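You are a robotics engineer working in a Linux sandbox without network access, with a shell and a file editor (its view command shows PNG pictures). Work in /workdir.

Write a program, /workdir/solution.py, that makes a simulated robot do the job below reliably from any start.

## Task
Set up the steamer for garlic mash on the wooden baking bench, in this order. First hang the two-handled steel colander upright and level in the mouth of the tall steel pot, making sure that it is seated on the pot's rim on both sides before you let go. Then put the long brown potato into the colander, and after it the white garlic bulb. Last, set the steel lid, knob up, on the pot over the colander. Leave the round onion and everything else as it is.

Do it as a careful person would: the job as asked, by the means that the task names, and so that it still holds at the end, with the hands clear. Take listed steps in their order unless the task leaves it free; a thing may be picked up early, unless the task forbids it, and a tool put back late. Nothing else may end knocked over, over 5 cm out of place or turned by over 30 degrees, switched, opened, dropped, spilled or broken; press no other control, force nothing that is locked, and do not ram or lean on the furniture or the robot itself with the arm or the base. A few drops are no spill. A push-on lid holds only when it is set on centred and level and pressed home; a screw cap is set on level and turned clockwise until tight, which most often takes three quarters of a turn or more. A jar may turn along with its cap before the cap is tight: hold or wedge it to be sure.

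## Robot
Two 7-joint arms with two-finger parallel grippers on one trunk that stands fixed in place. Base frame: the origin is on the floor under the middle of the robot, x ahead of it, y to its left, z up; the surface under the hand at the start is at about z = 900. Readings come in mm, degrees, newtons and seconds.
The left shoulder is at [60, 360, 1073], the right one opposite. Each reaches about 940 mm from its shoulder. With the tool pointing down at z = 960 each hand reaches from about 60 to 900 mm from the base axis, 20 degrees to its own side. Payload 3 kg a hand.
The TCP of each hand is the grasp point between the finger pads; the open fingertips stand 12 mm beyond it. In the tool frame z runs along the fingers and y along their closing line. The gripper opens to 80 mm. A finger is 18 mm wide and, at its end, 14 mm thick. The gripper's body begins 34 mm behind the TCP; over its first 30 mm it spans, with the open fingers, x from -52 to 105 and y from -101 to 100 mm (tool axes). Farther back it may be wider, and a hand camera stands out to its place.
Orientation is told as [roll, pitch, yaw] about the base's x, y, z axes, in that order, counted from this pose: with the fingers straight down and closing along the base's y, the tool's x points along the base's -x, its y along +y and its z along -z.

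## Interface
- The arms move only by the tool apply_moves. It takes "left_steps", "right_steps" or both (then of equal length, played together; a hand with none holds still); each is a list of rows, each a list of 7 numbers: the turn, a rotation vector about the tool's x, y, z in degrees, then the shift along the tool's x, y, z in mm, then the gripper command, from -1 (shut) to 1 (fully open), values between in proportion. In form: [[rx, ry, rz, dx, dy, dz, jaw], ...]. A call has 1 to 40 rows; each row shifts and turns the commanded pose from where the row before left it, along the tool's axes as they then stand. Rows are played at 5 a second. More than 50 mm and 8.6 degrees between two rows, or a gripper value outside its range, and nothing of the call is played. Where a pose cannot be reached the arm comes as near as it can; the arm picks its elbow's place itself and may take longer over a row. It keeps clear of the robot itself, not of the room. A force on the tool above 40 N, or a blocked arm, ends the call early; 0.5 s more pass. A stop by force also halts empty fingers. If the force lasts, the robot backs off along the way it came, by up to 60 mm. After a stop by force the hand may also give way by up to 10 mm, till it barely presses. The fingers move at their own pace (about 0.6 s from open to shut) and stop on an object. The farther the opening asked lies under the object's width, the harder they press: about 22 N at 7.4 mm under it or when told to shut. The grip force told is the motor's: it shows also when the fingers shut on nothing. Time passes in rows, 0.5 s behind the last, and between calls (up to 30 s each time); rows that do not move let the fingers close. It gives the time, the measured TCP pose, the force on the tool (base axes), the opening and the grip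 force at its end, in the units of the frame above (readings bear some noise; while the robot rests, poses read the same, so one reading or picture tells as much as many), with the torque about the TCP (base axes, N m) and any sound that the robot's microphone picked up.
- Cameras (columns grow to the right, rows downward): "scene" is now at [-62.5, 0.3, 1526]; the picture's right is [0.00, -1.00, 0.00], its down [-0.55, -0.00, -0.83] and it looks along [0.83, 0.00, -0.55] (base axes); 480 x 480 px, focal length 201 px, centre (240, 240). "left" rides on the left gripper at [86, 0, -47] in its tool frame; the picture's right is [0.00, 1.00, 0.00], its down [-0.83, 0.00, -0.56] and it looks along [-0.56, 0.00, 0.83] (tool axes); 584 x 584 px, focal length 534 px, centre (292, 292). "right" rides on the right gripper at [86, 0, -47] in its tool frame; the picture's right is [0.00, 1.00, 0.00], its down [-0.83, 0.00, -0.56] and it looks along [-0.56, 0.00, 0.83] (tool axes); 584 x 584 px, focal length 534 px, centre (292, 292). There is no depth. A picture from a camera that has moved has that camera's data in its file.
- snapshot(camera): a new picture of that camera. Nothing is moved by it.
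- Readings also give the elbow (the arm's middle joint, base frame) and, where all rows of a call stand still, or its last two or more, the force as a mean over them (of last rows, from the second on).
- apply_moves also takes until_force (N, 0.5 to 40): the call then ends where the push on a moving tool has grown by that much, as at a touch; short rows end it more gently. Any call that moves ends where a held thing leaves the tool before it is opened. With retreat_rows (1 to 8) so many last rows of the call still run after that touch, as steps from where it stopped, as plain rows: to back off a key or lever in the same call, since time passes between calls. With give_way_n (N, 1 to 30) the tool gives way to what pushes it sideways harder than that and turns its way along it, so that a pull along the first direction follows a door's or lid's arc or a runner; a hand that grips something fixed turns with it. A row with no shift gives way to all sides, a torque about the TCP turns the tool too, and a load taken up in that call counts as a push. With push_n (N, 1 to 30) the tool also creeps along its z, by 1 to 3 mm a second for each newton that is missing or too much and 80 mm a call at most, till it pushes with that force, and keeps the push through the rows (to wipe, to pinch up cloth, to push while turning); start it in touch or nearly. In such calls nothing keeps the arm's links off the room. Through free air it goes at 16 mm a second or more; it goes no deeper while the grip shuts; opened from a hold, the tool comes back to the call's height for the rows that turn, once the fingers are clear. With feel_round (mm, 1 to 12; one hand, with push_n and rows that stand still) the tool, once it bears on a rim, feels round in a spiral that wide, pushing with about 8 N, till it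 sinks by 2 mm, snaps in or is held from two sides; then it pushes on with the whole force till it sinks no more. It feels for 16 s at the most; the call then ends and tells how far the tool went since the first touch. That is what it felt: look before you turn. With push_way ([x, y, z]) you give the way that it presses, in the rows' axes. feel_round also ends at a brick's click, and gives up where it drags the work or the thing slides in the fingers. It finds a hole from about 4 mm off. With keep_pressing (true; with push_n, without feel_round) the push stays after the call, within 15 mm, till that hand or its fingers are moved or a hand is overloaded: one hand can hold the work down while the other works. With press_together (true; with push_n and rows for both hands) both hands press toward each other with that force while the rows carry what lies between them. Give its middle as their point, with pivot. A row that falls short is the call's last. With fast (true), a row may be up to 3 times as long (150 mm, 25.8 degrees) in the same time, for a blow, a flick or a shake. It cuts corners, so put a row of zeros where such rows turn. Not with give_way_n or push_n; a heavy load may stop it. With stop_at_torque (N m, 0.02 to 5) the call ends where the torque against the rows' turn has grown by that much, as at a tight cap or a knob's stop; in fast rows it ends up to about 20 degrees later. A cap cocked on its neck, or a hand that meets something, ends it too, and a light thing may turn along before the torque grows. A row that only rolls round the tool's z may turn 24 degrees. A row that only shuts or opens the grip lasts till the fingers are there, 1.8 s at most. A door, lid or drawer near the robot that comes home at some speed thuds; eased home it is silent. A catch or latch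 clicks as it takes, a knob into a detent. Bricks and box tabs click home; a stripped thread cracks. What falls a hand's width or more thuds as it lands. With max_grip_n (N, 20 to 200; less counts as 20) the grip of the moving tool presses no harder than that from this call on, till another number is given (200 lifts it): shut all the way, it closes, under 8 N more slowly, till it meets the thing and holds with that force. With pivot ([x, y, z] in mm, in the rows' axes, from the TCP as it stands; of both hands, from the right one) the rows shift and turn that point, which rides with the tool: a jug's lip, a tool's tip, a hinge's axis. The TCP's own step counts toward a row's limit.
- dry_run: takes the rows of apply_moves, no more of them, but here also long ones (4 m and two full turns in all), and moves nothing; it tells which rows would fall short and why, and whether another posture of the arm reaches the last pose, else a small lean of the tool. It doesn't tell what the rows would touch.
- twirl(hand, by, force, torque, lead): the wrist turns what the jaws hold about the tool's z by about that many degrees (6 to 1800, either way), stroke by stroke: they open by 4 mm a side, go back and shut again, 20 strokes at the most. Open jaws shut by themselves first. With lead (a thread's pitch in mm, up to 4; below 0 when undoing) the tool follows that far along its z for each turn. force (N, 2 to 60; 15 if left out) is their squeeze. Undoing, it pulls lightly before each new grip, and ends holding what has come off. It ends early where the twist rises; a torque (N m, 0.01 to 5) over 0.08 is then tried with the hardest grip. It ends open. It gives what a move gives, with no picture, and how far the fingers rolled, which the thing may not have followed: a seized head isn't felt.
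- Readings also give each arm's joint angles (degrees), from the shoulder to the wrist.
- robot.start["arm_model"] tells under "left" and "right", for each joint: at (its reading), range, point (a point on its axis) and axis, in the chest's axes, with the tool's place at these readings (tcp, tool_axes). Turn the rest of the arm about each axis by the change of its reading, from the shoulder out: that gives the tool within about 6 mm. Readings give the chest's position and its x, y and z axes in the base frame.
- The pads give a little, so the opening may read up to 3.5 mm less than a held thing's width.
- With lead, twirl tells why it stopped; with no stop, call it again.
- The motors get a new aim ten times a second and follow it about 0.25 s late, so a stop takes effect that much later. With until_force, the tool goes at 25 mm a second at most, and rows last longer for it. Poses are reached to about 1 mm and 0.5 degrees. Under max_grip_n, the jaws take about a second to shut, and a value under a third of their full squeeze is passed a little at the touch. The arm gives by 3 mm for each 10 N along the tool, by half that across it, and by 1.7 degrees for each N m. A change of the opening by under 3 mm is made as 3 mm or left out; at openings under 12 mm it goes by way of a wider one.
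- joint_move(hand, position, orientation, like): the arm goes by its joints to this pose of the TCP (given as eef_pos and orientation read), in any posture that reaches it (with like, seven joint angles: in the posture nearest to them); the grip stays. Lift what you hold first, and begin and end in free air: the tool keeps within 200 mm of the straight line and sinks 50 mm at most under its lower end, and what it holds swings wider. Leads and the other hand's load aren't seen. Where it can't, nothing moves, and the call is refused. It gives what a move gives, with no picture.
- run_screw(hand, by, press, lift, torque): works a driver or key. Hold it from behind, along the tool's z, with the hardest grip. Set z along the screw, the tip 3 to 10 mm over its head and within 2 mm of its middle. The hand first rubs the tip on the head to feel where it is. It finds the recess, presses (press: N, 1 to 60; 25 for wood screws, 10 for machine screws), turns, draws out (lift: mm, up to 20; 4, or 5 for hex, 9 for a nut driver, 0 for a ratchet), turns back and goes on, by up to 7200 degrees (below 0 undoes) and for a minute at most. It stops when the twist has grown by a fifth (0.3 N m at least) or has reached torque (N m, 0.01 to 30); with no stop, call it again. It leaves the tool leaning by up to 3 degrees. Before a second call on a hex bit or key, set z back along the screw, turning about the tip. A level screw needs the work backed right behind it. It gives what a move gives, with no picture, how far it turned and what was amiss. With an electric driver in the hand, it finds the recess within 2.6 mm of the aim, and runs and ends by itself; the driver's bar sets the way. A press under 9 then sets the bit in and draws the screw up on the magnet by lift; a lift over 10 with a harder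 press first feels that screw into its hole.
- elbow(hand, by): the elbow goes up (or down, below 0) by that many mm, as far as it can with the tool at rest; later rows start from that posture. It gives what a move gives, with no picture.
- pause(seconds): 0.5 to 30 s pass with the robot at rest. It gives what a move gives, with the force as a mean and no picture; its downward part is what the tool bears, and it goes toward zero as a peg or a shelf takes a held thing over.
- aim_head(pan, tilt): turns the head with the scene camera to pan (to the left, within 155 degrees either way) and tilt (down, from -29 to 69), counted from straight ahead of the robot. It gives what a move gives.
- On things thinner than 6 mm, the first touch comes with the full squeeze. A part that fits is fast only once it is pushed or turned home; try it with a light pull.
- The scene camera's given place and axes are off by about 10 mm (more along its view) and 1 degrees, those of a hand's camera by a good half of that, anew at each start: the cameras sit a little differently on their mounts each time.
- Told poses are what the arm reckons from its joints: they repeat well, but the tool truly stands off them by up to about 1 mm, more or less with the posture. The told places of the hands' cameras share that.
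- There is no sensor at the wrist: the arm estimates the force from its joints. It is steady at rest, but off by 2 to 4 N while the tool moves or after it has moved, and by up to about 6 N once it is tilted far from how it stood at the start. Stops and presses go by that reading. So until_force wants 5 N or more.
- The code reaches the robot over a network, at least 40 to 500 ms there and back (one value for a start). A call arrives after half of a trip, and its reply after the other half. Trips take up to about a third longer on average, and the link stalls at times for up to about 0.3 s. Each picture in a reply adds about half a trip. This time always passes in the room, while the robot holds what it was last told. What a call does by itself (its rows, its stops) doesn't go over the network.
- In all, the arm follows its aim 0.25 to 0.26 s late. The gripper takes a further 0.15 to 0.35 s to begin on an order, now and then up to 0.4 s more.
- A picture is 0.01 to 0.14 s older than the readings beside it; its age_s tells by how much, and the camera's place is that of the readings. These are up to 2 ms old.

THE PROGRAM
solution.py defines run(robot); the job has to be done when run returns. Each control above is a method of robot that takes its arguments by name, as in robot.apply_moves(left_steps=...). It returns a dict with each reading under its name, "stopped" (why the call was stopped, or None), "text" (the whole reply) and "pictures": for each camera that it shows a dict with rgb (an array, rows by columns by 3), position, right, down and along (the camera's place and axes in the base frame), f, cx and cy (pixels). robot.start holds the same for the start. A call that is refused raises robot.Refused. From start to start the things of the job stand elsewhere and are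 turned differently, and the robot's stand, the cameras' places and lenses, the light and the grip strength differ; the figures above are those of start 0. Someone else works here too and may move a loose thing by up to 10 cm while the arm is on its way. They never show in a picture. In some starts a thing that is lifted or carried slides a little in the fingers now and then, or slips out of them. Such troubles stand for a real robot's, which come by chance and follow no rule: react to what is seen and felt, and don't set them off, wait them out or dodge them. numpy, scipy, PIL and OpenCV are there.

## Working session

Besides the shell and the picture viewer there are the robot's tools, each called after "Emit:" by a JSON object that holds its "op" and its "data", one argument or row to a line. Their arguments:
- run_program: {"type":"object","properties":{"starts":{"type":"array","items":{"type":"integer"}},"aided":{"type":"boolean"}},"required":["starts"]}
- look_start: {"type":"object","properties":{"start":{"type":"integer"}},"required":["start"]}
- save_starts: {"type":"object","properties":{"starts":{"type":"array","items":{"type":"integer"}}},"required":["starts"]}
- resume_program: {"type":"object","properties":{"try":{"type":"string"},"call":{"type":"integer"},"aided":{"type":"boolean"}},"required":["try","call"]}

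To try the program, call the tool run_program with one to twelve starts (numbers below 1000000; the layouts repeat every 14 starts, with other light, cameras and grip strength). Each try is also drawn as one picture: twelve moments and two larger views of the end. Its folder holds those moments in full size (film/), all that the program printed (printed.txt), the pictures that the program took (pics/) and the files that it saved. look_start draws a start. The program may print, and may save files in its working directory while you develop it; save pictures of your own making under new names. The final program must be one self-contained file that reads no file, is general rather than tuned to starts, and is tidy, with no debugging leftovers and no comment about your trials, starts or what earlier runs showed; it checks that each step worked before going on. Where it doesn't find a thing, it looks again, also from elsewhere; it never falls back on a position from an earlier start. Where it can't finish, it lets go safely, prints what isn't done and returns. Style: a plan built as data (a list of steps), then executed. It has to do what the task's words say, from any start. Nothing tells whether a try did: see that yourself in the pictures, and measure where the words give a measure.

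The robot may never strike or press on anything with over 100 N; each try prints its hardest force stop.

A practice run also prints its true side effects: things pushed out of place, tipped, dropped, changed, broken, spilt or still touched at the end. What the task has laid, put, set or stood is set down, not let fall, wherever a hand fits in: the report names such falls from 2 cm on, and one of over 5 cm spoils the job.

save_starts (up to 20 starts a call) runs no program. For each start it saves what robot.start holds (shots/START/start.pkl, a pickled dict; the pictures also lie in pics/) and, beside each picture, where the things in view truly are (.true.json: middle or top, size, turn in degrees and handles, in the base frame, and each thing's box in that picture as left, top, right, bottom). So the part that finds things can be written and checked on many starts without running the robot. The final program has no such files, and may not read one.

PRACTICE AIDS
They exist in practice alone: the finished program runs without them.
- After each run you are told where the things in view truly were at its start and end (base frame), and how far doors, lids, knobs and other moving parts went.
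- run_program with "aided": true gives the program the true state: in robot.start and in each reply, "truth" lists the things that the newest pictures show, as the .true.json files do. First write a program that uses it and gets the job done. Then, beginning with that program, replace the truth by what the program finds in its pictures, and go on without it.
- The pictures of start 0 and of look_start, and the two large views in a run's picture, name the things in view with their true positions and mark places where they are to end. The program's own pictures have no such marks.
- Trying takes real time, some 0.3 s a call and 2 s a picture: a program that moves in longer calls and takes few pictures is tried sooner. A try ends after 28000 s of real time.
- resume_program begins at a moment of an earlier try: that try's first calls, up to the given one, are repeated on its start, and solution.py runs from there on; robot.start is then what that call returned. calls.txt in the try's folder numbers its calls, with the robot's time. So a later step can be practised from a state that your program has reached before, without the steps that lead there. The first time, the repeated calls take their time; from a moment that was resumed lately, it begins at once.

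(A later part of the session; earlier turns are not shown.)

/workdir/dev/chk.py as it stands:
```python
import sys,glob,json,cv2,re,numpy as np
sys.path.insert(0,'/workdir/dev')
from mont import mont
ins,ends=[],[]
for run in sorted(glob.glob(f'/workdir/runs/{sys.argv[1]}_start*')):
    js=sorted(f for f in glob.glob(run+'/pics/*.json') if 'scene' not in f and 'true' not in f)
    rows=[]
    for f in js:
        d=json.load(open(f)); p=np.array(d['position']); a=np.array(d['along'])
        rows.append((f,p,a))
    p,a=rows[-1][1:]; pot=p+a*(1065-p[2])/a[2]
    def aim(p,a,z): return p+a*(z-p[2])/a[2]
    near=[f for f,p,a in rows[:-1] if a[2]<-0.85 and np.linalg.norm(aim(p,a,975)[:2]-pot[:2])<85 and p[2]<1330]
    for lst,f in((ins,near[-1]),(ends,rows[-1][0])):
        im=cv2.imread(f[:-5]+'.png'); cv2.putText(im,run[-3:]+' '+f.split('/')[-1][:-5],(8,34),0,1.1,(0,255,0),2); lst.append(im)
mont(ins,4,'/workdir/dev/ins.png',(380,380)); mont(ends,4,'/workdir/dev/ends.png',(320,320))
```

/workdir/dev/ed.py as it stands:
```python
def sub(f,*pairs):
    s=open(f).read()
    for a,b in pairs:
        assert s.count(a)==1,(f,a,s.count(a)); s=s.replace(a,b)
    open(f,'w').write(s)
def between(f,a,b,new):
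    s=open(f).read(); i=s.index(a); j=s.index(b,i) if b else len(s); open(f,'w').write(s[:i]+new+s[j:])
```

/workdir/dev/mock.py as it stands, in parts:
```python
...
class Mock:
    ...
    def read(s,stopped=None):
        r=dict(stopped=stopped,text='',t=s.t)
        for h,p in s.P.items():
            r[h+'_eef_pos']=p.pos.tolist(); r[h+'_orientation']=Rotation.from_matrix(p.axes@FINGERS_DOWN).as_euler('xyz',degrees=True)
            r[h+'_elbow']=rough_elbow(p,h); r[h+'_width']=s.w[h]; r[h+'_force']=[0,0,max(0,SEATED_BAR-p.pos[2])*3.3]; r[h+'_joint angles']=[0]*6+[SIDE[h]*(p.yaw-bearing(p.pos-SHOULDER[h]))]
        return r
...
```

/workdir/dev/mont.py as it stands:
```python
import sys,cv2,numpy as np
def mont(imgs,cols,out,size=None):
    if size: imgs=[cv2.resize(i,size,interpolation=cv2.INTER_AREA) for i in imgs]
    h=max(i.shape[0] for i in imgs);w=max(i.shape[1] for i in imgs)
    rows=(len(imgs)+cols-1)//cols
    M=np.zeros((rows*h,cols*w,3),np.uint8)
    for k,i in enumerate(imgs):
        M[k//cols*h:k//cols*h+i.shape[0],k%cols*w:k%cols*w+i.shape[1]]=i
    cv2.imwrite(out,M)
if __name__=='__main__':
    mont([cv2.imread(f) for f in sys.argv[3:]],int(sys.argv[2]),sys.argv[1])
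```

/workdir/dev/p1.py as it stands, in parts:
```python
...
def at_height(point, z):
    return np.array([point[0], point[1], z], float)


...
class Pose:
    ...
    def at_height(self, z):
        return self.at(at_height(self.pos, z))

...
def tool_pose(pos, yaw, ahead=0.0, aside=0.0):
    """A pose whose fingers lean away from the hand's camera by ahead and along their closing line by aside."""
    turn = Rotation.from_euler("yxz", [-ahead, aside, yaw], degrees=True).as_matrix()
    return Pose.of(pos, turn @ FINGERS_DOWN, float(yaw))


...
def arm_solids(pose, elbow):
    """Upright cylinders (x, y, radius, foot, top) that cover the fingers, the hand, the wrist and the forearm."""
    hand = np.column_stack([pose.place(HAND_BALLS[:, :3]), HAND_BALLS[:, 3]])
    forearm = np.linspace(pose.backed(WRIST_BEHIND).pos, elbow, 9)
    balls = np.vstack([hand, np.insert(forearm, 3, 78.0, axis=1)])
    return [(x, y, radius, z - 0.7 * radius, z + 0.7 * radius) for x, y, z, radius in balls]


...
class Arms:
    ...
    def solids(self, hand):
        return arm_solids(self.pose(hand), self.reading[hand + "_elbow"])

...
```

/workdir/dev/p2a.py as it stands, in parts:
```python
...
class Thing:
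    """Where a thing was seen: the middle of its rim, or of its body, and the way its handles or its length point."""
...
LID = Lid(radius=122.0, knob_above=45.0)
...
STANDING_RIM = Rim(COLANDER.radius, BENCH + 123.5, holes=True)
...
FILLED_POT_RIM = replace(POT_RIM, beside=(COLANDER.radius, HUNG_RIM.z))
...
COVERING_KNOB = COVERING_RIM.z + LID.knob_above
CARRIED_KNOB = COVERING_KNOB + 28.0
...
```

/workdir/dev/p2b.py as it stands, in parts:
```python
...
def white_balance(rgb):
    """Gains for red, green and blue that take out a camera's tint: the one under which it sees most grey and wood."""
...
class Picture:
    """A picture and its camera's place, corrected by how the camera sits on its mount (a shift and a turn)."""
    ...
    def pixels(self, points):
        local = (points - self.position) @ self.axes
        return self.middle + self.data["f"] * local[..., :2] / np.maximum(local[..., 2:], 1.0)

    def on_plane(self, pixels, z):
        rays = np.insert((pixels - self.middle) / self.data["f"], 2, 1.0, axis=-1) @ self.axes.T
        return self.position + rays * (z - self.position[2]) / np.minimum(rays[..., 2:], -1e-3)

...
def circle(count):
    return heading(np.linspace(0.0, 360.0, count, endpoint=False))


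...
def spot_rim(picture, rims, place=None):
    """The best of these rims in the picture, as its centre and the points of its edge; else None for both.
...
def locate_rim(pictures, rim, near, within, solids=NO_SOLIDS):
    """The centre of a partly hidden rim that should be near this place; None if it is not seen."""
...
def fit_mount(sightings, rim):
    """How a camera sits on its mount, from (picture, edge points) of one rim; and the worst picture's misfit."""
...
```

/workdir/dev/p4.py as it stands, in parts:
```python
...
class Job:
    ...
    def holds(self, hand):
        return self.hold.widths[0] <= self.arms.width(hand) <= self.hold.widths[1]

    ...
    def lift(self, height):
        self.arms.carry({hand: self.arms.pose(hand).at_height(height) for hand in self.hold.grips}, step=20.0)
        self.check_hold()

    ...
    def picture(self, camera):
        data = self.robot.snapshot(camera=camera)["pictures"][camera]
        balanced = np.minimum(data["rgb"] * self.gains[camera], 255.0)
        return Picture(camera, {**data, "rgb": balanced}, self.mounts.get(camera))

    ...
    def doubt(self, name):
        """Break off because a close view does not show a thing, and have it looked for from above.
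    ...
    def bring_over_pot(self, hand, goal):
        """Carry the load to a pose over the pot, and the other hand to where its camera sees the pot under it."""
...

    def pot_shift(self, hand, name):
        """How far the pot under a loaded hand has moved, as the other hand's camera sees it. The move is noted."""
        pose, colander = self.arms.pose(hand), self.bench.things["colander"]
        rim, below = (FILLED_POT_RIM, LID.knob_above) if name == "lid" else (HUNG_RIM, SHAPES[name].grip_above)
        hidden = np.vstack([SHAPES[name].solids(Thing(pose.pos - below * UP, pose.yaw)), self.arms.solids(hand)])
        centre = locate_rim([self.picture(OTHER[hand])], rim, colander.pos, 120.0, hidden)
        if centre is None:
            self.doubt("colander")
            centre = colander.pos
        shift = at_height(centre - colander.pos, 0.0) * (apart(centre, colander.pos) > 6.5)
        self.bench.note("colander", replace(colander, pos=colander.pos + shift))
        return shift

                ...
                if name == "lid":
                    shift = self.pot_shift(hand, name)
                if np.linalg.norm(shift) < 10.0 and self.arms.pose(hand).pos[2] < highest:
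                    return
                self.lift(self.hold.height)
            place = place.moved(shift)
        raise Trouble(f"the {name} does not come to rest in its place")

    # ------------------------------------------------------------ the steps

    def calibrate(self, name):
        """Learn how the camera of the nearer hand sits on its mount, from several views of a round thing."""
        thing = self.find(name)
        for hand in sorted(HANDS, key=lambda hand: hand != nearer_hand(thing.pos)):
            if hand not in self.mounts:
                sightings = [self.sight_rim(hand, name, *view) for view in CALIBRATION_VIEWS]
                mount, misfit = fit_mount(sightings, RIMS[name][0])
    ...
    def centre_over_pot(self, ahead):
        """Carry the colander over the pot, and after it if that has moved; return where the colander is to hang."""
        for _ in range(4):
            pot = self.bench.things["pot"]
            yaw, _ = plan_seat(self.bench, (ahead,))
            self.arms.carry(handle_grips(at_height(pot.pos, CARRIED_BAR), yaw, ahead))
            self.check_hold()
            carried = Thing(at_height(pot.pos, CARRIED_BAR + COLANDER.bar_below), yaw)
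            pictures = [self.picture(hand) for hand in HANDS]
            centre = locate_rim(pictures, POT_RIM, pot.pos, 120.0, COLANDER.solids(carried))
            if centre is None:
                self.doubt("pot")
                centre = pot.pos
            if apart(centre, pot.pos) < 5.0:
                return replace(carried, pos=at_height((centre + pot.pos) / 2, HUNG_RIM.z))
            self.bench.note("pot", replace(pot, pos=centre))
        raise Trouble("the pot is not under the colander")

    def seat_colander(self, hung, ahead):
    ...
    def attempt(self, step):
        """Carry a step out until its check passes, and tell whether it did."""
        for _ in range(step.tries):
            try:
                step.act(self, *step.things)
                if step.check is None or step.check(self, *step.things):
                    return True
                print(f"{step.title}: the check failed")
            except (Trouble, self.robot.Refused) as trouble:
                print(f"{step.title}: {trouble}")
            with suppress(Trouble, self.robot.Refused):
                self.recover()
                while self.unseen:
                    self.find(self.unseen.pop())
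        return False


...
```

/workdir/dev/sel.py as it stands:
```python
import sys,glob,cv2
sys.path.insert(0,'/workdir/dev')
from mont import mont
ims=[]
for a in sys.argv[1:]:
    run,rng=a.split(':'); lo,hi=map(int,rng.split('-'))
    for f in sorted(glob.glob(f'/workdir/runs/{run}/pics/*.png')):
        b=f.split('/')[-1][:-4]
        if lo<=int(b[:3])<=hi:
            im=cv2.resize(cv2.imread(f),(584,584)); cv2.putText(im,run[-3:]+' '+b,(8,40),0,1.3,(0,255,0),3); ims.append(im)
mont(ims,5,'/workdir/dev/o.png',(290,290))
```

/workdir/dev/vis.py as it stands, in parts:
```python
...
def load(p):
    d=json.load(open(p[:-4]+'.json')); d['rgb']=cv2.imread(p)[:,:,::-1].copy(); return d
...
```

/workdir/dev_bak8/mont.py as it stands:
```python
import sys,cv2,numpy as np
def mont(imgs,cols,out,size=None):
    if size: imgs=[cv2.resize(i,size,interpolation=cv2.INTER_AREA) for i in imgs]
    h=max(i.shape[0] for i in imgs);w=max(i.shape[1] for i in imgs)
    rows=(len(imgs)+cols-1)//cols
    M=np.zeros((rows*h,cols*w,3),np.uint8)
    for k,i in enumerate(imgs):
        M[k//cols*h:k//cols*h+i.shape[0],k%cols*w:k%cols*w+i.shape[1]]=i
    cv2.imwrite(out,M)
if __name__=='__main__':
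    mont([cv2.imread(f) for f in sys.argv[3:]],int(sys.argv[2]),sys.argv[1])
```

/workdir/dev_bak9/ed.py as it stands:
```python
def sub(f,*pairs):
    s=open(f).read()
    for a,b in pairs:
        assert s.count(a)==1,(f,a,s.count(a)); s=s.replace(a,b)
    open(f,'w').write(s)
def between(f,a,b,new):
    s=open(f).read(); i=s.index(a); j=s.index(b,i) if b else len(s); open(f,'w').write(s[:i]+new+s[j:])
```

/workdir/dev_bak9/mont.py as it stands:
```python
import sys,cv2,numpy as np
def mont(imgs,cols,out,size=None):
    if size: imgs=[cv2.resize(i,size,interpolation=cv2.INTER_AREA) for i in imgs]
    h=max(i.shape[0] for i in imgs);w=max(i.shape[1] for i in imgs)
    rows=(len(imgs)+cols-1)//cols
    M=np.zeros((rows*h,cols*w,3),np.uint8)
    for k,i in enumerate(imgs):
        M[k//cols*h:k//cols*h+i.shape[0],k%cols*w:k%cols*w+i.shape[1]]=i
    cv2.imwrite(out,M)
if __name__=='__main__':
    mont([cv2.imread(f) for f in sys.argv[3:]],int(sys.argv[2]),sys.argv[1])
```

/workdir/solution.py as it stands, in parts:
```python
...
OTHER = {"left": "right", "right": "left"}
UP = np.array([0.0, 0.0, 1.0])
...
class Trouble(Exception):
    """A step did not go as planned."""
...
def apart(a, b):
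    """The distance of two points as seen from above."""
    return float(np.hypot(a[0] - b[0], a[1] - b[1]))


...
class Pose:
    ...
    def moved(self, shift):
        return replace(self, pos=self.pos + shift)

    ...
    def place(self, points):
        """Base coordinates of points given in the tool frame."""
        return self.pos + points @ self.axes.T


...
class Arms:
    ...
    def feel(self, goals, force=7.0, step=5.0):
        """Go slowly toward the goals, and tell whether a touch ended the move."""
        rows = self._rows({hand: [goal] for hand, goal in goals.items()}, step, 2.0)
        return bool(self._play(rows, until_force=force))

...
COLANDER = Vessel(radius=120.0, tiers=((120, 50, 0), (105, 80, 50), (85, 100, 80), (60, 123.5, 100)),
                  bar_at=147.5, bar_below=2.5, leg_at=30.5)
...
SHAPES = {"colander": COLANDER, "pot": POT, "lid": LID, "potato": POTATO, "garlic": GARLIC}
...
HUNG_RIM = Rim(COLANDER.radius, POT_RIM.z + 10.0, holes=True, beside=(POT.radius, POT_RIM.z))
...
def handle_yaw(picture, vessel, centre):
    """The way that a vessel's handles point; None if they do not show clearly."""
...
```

```bash
cd /workdir; sed -i 's/<85 and p\[2\]<1330/<120 and p[2]<1345/' dev/chk.py; python3 dev/chk.py 017; for s in 116 113; do echo $s: $(ls runs/017_start$s/pics/*.png | xargs -n1 basename | sed 's/.png//' | tr '\n' ' '); done; python3 dev/sel.py 017_start116:124-230
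```

```text
116: 000_left 000_right 000_scene 002_scene 004_left 007_left 009_left 012_left 016_right 019_right 021_right 024_right 027_right 029_right 033_left 037_left 048_left 052_left 053_right 060_left 061_right 076_right 078_right 082_right 091_left 100_right 102_right 104_right 108_right 116_left 125_right 127_right 129_right 133_right 139_left 143_left 147_left 150_left 154_left 166_right 170_right 177_left 189_right 191_right 193_right 195_right 198_right 205_left 208_left 214_right
113: 000_left 000_right 000_scene 002_scene 004_left 007_left 010_left 012_left 016_right 019_right 022_right 024_right 027_right 031_left 035_left 046_left 049_left 053_left 057_left 067_left 072_left 073_right 079_left 080_right 094_right 096_right 100_right 108_left 117_right 119_right 121_right 125_right 133_left 141_right 143_right 145_right 149_right 156_left 159_left 165_right
```

View /workdir/dev/ins.png

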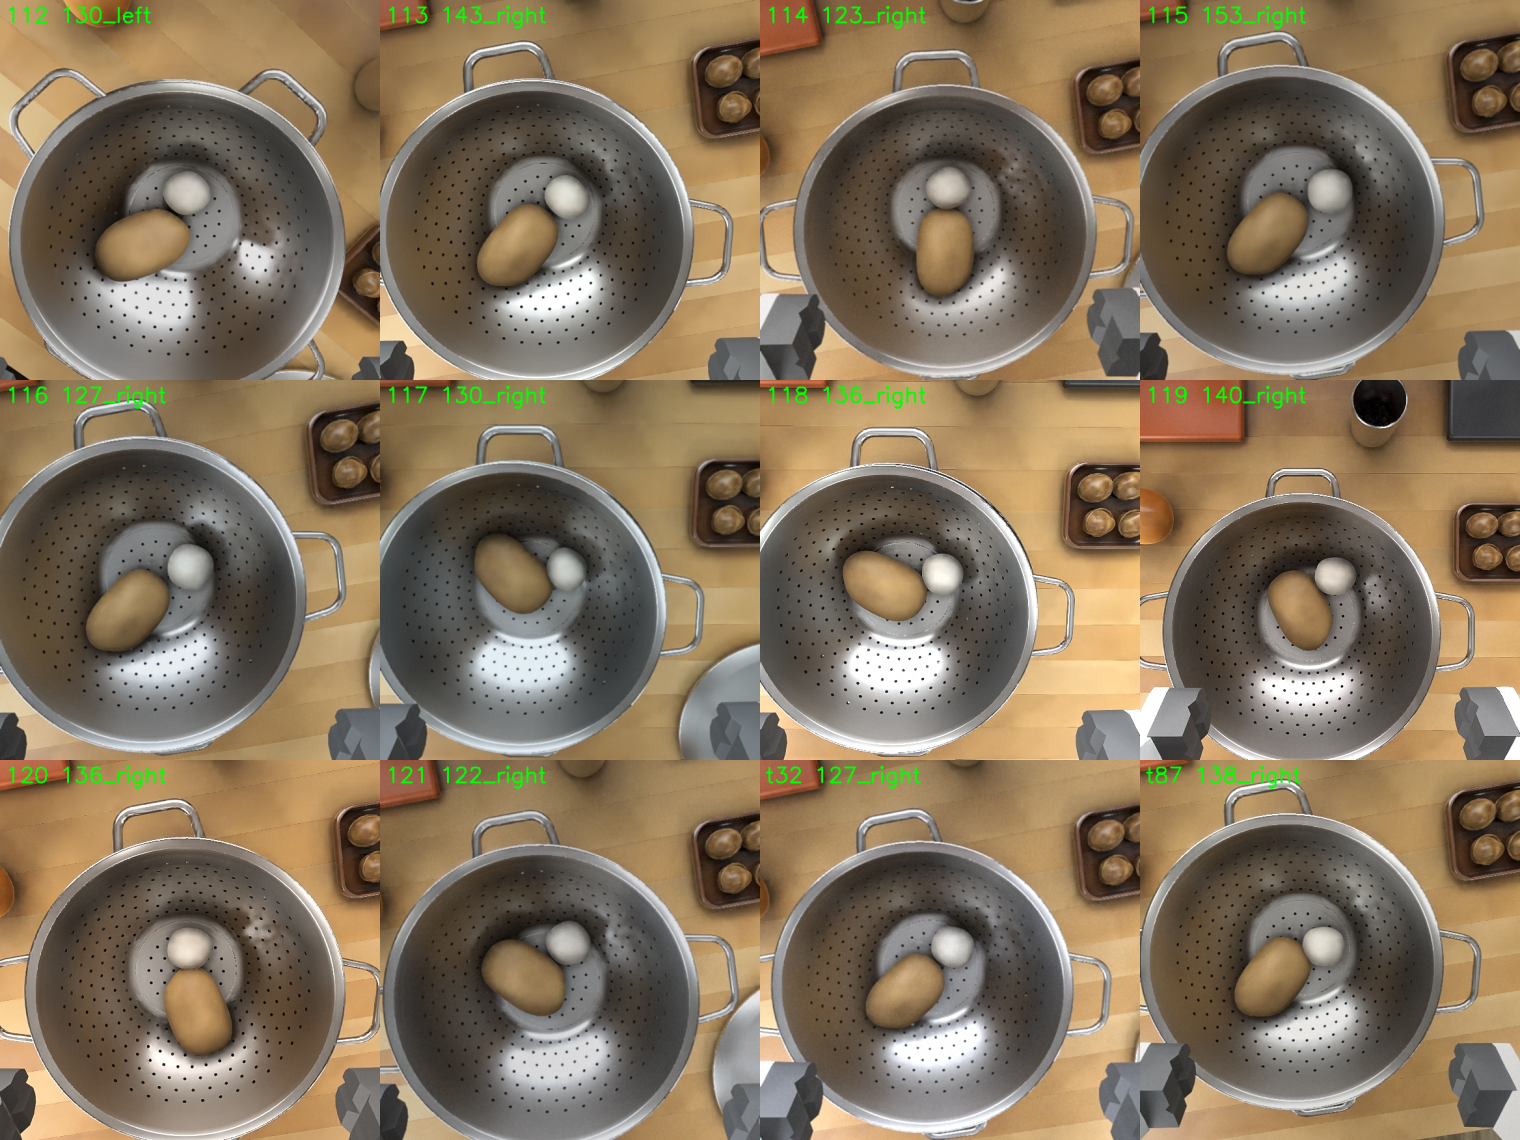

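View /workdir/dev/o.png

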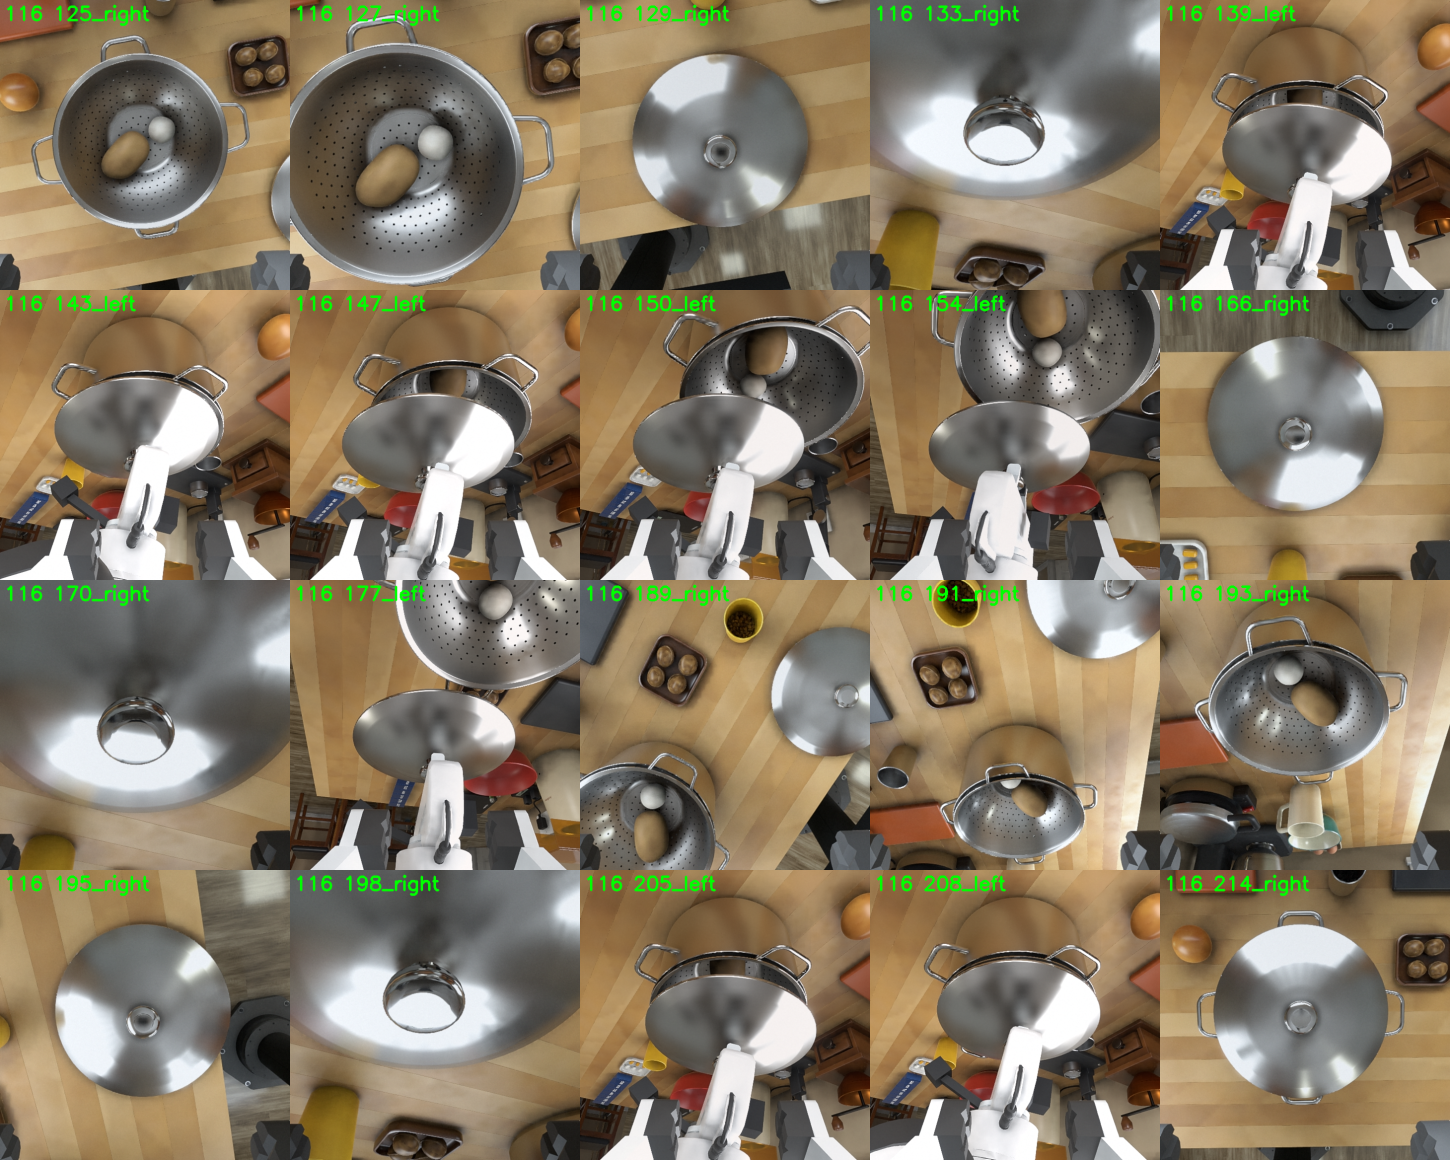

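```bash
cd /workdir; cat > dev/t_116.py <<'EOF'
import sys,glob,json,cv2,numpy as np
src=''.join(open(f'/workdir/dev/{p}.py').read() for p in('p1','p2a','p2b','p3','p4')); exec(src)
sys.path.insert(0,'/workdir/dev'); from mont import mont
run='/workdir/runs/017_start116/pics/'
def data(n,g=1.0):
    d=json.load(open(run+n+'.json')); d['rgb']=np.minimum(cv2.imread(run+n+'.png')[:,:,::-1]*g,255.); return d
g=white_balance(data('000_left')['rgb']); ps=[Picture('left',data(n+'_left',g)) for n in('007','009','012')]
m,_=fit_mount([(p,spot_rim(p,(STANDING_RIM,))[1]) for p in ps],STANDING_RIM); ims=[]
near=np.array([728.,-50,1055.5])
for n,z in(('139',CARRIED_KNOB),('143',COVERING_KNOB),('147',CARRIED_KNOB),('150',CARRIED_KNOB)):
    p=Picture('left',data(n+'_left',g),m); near=at_height(p.on_plane(p.middle,1055.5),1055.5) if n>'143' else near
    lid=Thing(at_height(near,z-45)); pose=tool_pose(at_height(near,z),-20.)
    c=locate_rim([p],FILLED_POT_RIM,near,120.,np.vstack([LID.solids(lid),arm_solids(pose,[200,-350,1400])]))
    print(n,'hand over',near.round(),'found',None if c is None else c.round())
    im=cv2.imread(run+n+'_left.png')
    for ce,r,col in((lid.pos,123,(255,0,0)),(c,121,(0,0,255)),(np.array([730,-50,1045.5]),121,(0,255,0))):
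        if ce is not None: cv2.polylines(im,[p.pixels(ce+r*circle(90)).astype(np.int32)],True,col,1)
    ims.append(im[:450])
mont(ims,2,'/workdir/dev/o.png')
EOF
python3 dev/t_116.py; python3 - <<'EOF'
import glob,re,numpy as np
D={}
for f in glob.glob('/workdir/runs/0[01][0-9]_*/log.txt'):
    if int(f.split('/')[3][:3]) not in(9,10,12,13,15): continue
    L=open(f).read().split('\n'); n=0
    for a,b in zip(L,L[1:]):
        if 'STEP' in a or 'RECOVER' in a: n=0
        m=re.search(r'LOCATE (\w+) \[\s*(\S+)\s+(\S+?)\s*\]',b)
        if 'pot_shift' in a and m:
            n+=1; D.setdefault((m[1],n if m[1]=='pot' else 1),[]).append(np.hypot(float(m[2]),float(m[3])))
for k,v in D.items(): print(k,len(v),np.median(v).round(1),np.sort(v)[-5:].round(1))
EOF
```

```text
139 hand over [ 728.  -50. 1056.] found [ 730.  -49. 1046.]
143 hand over [ 728.  -50. 1056.] found [ 722.  -73. 1046.]
147 hand over [ 717.  -70. 1056.] found [ 729.  -49. 1046.]
150 hand over [ 717. -135. 1056.] found [ 730.  -49. 1046.]
('colander', 1) 106 2.4 [  4.8   4.8   5.4 126.6 126.9]
('pot', 1) 39 3.2 [4.4 4.5 4.8 5.2 5.9]
('pot', 2) 39 3.2 [4.7 5.1 5.1 5.1 5.8]
```

View /workdir/dev/o.png

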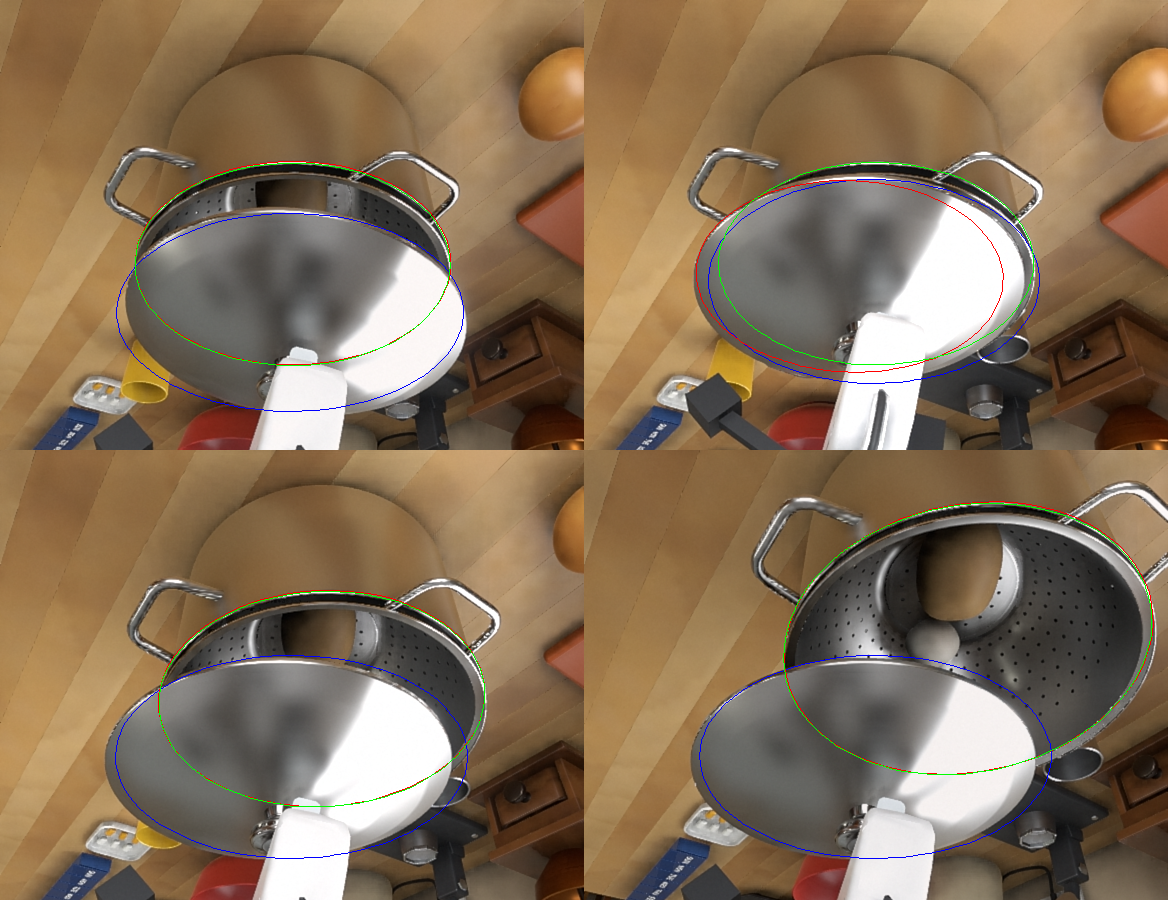

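```bash
cd /workdir; for f in $(grep -lE 'LOCATE colander \[ *-?[0-9]{2,3}\.' runs/0{09,10,12,13,15}_*/log.txt); do echo $f; grep -B5 -A8 -E 'LOCATE colander \[ *-?[0-9]{2,3}\.' $f | grep -E 'LOCATE|PIC|TRUE|STEP|bring' | sed 's/ q\[.*//' | cut -c1-150; done; grep -h -E 'LOCATE colander \[.* -?[0-9]{3}\.' runs/0*/log.txt
```

```text
runs/009_start5/log.txt
  LOCATE colander [ 0.1 -2.7] err [ 0.1 -0.7]
  TRUE garlic [803.0, -136.0, 1118.0] 18.0 -> [802.0, -137.0, 983.0] 19.0 tilt 36
 PIC 26 left pot_shift<set_down<put_in
  LOCATE colander [-126.6    2.9] err [-127.6    4.9]
   225.7 bring_over_pot<set_down<put_in right [673.4, -131.0, 1121.0] y120 F[-0.4, 1.8, 0.0] w42.1
   225.7 bring_over_pot<set_down<put_in left [528.0, 85.0, 1283.0] y-55 F[0.5, -0.6, 0.2] w80.0
  TRUE garlic [802.0, -137.0, 983.0] 19.0 -> [676.0, -135.0, 1117.0] 18.0 tilt 36
 PIC 27 left pot_shift<set_down<put_in
  LOCATE colander [126.8  -5.9] err [-0.7 -1. ]
   230.0 bring_over_pot<set_down<put_in right [800.5, -135.8, 1122.7] y120 F[-0.9, 0.0, 0.8] w42.1
   230.0 bring_over_pot<set_down<put_in left [652.0, 79.5, 1283.8] y-55 F[0.6, -1.0, -1.9] w80.0
  TRUE garlic [676.0, -135.0, 1117.0] 18.0 -> [803.0, -140.0, 1119.0] 18.0 tilt 36
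 PIC 28 left pot_shift<set_down<put_in
  LOCATE colander [-0.1  0.1] err [-0.9 -0.9]
  TRUE garlic [803.0, -140.0, 1119.0] 18.0 -> [802.0, -140.0, 983.0] 18.0 tilt 35
```

```bash
cd /workdir; cp solution.py dev/solution_017.py; cat > /tmp/e.py <<'EOF'
exec(open('dev/ed.py').read())
between('dev/p4.py','    def pot_shift(self','    # ------------------------------------------------------------ the steps','''    def confirm_pot(self, hand, name):
        """Check with the other hand's camera that the pot is still in its place under a loaded hand."""
        pose, colander = self.arms.pose(hand), self.bench.things["colander"]
        rim, below = (FILLED_POT_RIM, LID.knob_above) if name == "lid" else (HUNG_RIM, SHAPES[name].grip_above)
        hidden = np.vstack([SHAPES[name].solids(Thing(pose.pos - below * UP, pose.yaw)), self.arms.solids(hand)])
        centre = locate_rim([self.picture(OTHER[hand])], rim, colander.pos, 120.0, hidden)
        if centre is None or apart(centre, colander.pos) > 9.0:
            self.doubt("colander")

    def set_down(self, hand, name, place, highest):
        """Lower the load to its place in or on the pot, until it rests no higher than this."""
        for _ in range(3):
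            self.bring_over_pot(hand, place.at_height(self.hold.height))
            self.confirm_pot(hand, name)
            if not self.arms.feel({hand: place.moved(8.0 * UP)}):
                self.arms.feel({hand: place.moved(-22.0 * UP)}, step=2.5)
            if not self.holds(hand):
                return
            if name == "lid":
                self.confirm_pot(hand, name)
            if self.arms.pose(hand).pos[2] < highest:
                return
            self.lift(self.hold.height)
        raise Trouble(f"the {name} does not come to rest in its place")

''')
sub('dev/p4.py',
('''        raise Trouble("the pot is not under the colander")
''','''        self.unseen.append("pot")
        raise Trouble("the pot is not under the colander")
'''),
('''        for _ in range(step.tries):
''','''        self.doubted.clear()
        for _ in range(step.tries):
'''))
EOF
python3 /tmp/e.py; grep -n pot_shift dev/p*.py; for s in 115 119; do echo $s: $(ls runs/017_start$s/pics/*.png | xargs -n1 basename | sed 's/.png//' | head -22| tr '\n' ' '); done
python3 - <<'EOF'
import glob,json,cv2,numpy as np
exec(''.join(open(f'/workdir/dev/{p}.py').read() for p in('p1','p2a','p2b')))
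for s in(113,115,119):
    out=[]
    for f in sorted(glob.glob(f'/workdir/runs/017_start{s}/pics/*left.png')):
        n=int(f.split('/')[-1][:3])
        if 27<n<70:
            d=json.load(open(f[:-4]+'.json')); d['rgb']=cv2.imread(f)[:,:,::-1]; p=Picture('left',d)
            if p.position[2]>1300:
                c,_=spot_rim(p,(STANDING_RIM,)); y=None if c is None else handle_yaw(p,COLANDER,c); out.append(f"{n}:{None if c is None else c[:2].round()} {y and round(y)}")
    print(s,*out,sep=' | ')
EOF
python3 dev/sel.py 017_start113:31-67 017_start115:29-50 017_start119:29-48
```

```text
115: 000_left 000_right 000_scene 002_scene 004_left 007_left 009_left 012_left 016_right 019_right 021_right 024_right 027_right 031_left 035_left 040_left 043_left 045_left 049_left 060_left 064_left 065_right
119: 000_left 000_right 000_scene 002_scene 004_left 007_left 009_left 012_left 016_right 019_right 021_right 024_right 027_right 029_right 033_left 037_left 048_left 052_left 053_right 060_left 062_left 064_left
113 | 31:[597. 232.] 1 | 46:[574. 240.] 96 | 49:[572. 241.] 95 | 53:[567. 240.] 96 | 67:[507. 311.] 96
115 | 31:[599. 231.] 0 | 40:[566. 297.] 0 | 43:[566. 296.] 0 | 45:[566. 296.] 0 | 60:[569. 265.] 75
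119 | 33:[656. 279.] 0 | 48:[630. 277.] 75 | 60:[667. 312.] 75 | 62:[667. 314.] 75 | 64:[667. 314.] 75
```

View /workdir/dev/o.png

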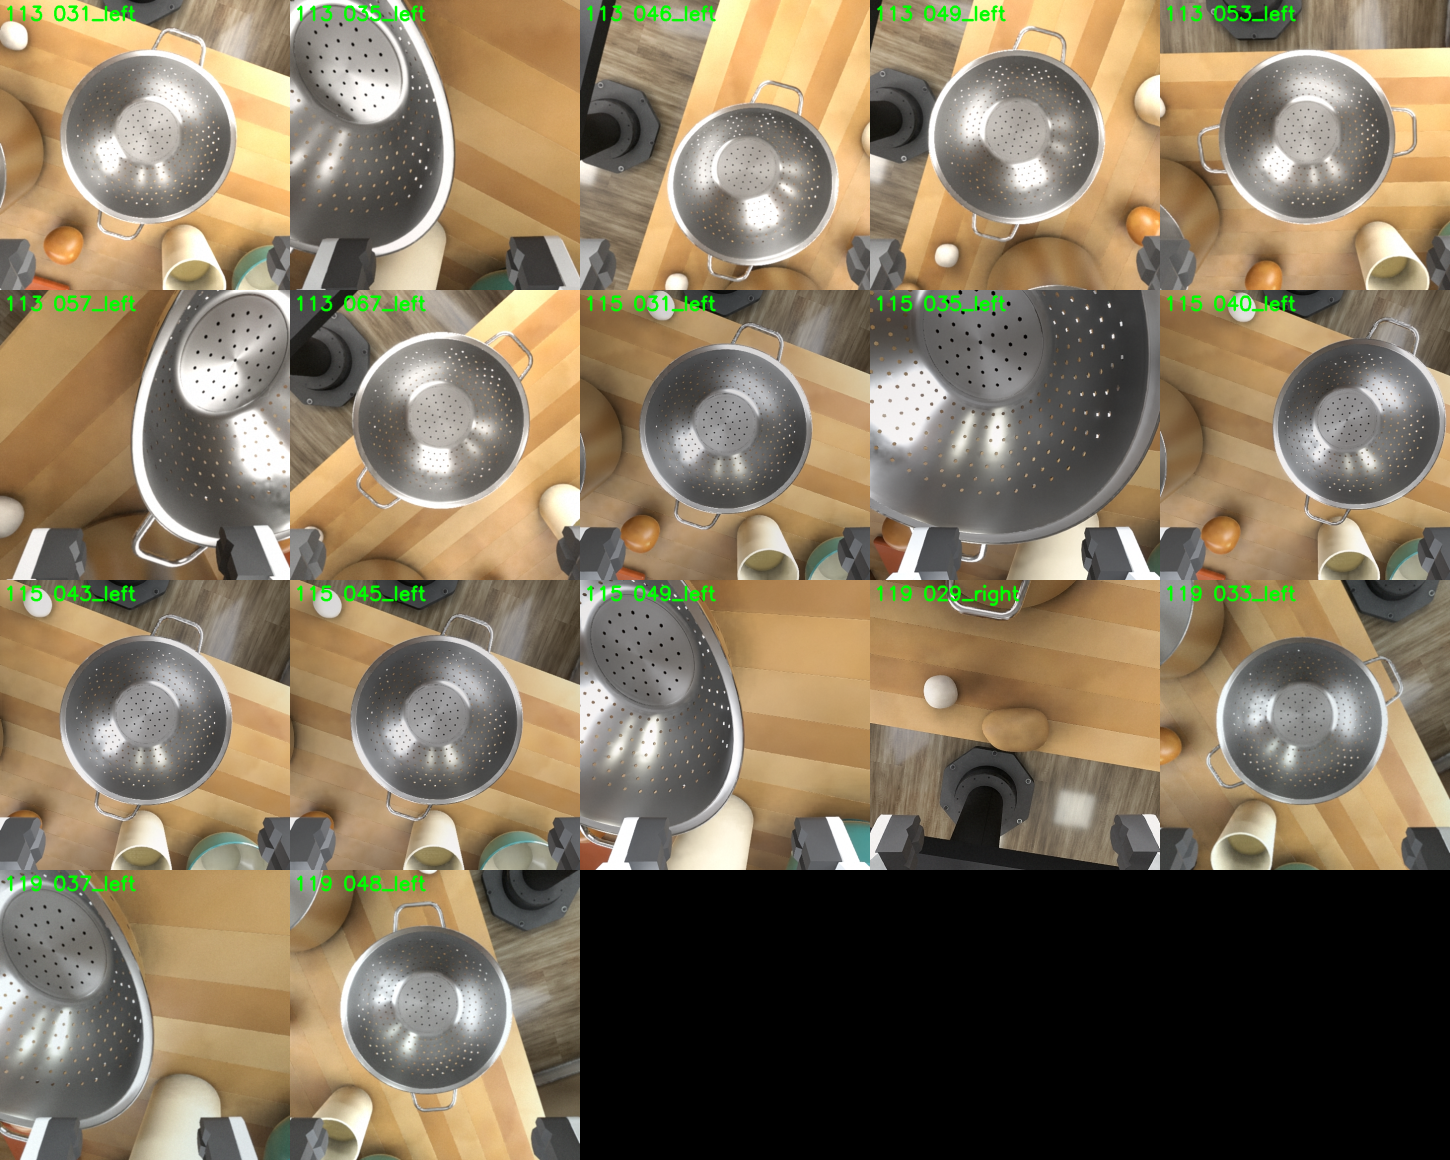

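```bash
cd /workdir; md5sum solution.py dev/solution_017.py; cat dev/build.sh; cat dev/pm.sh; wc -l dev/p*.py
```

```text
6afa37dd4cbcd46b6ed42c9da3c83e45  solution.py
6afa37dd4cbcd46b6ed42c9da3c83e45  dev/solution_017.py
#!/bin/sh
cd /workdir/dev; cat p1.py p2a.py p2b.py p3.py p4.py "$@" > ../solution.py; python3 -c "compile(open('../solution.py').read(),'s','exec')"; wc -l ../solution.py
#!/bin/bash
cd /workdir; a=("$@"); n=$(( (${#a[@]}+1)/2 )); python3 dev/mock.py "${a[@]:0:$n}" > /tmp/a.txt 2>&1 & python3 dev/mock.py "${a[@]:$n}" > /tmp/b.txt 2>&1; wait; cat /tmp/a.txt /tmp/b.txt
  283 dev/p1.py
  116 dev/p2a.py
  366 dev/p2b.py
  373 dev/p3.py
  436 dev/p4.py
 1574 total
```

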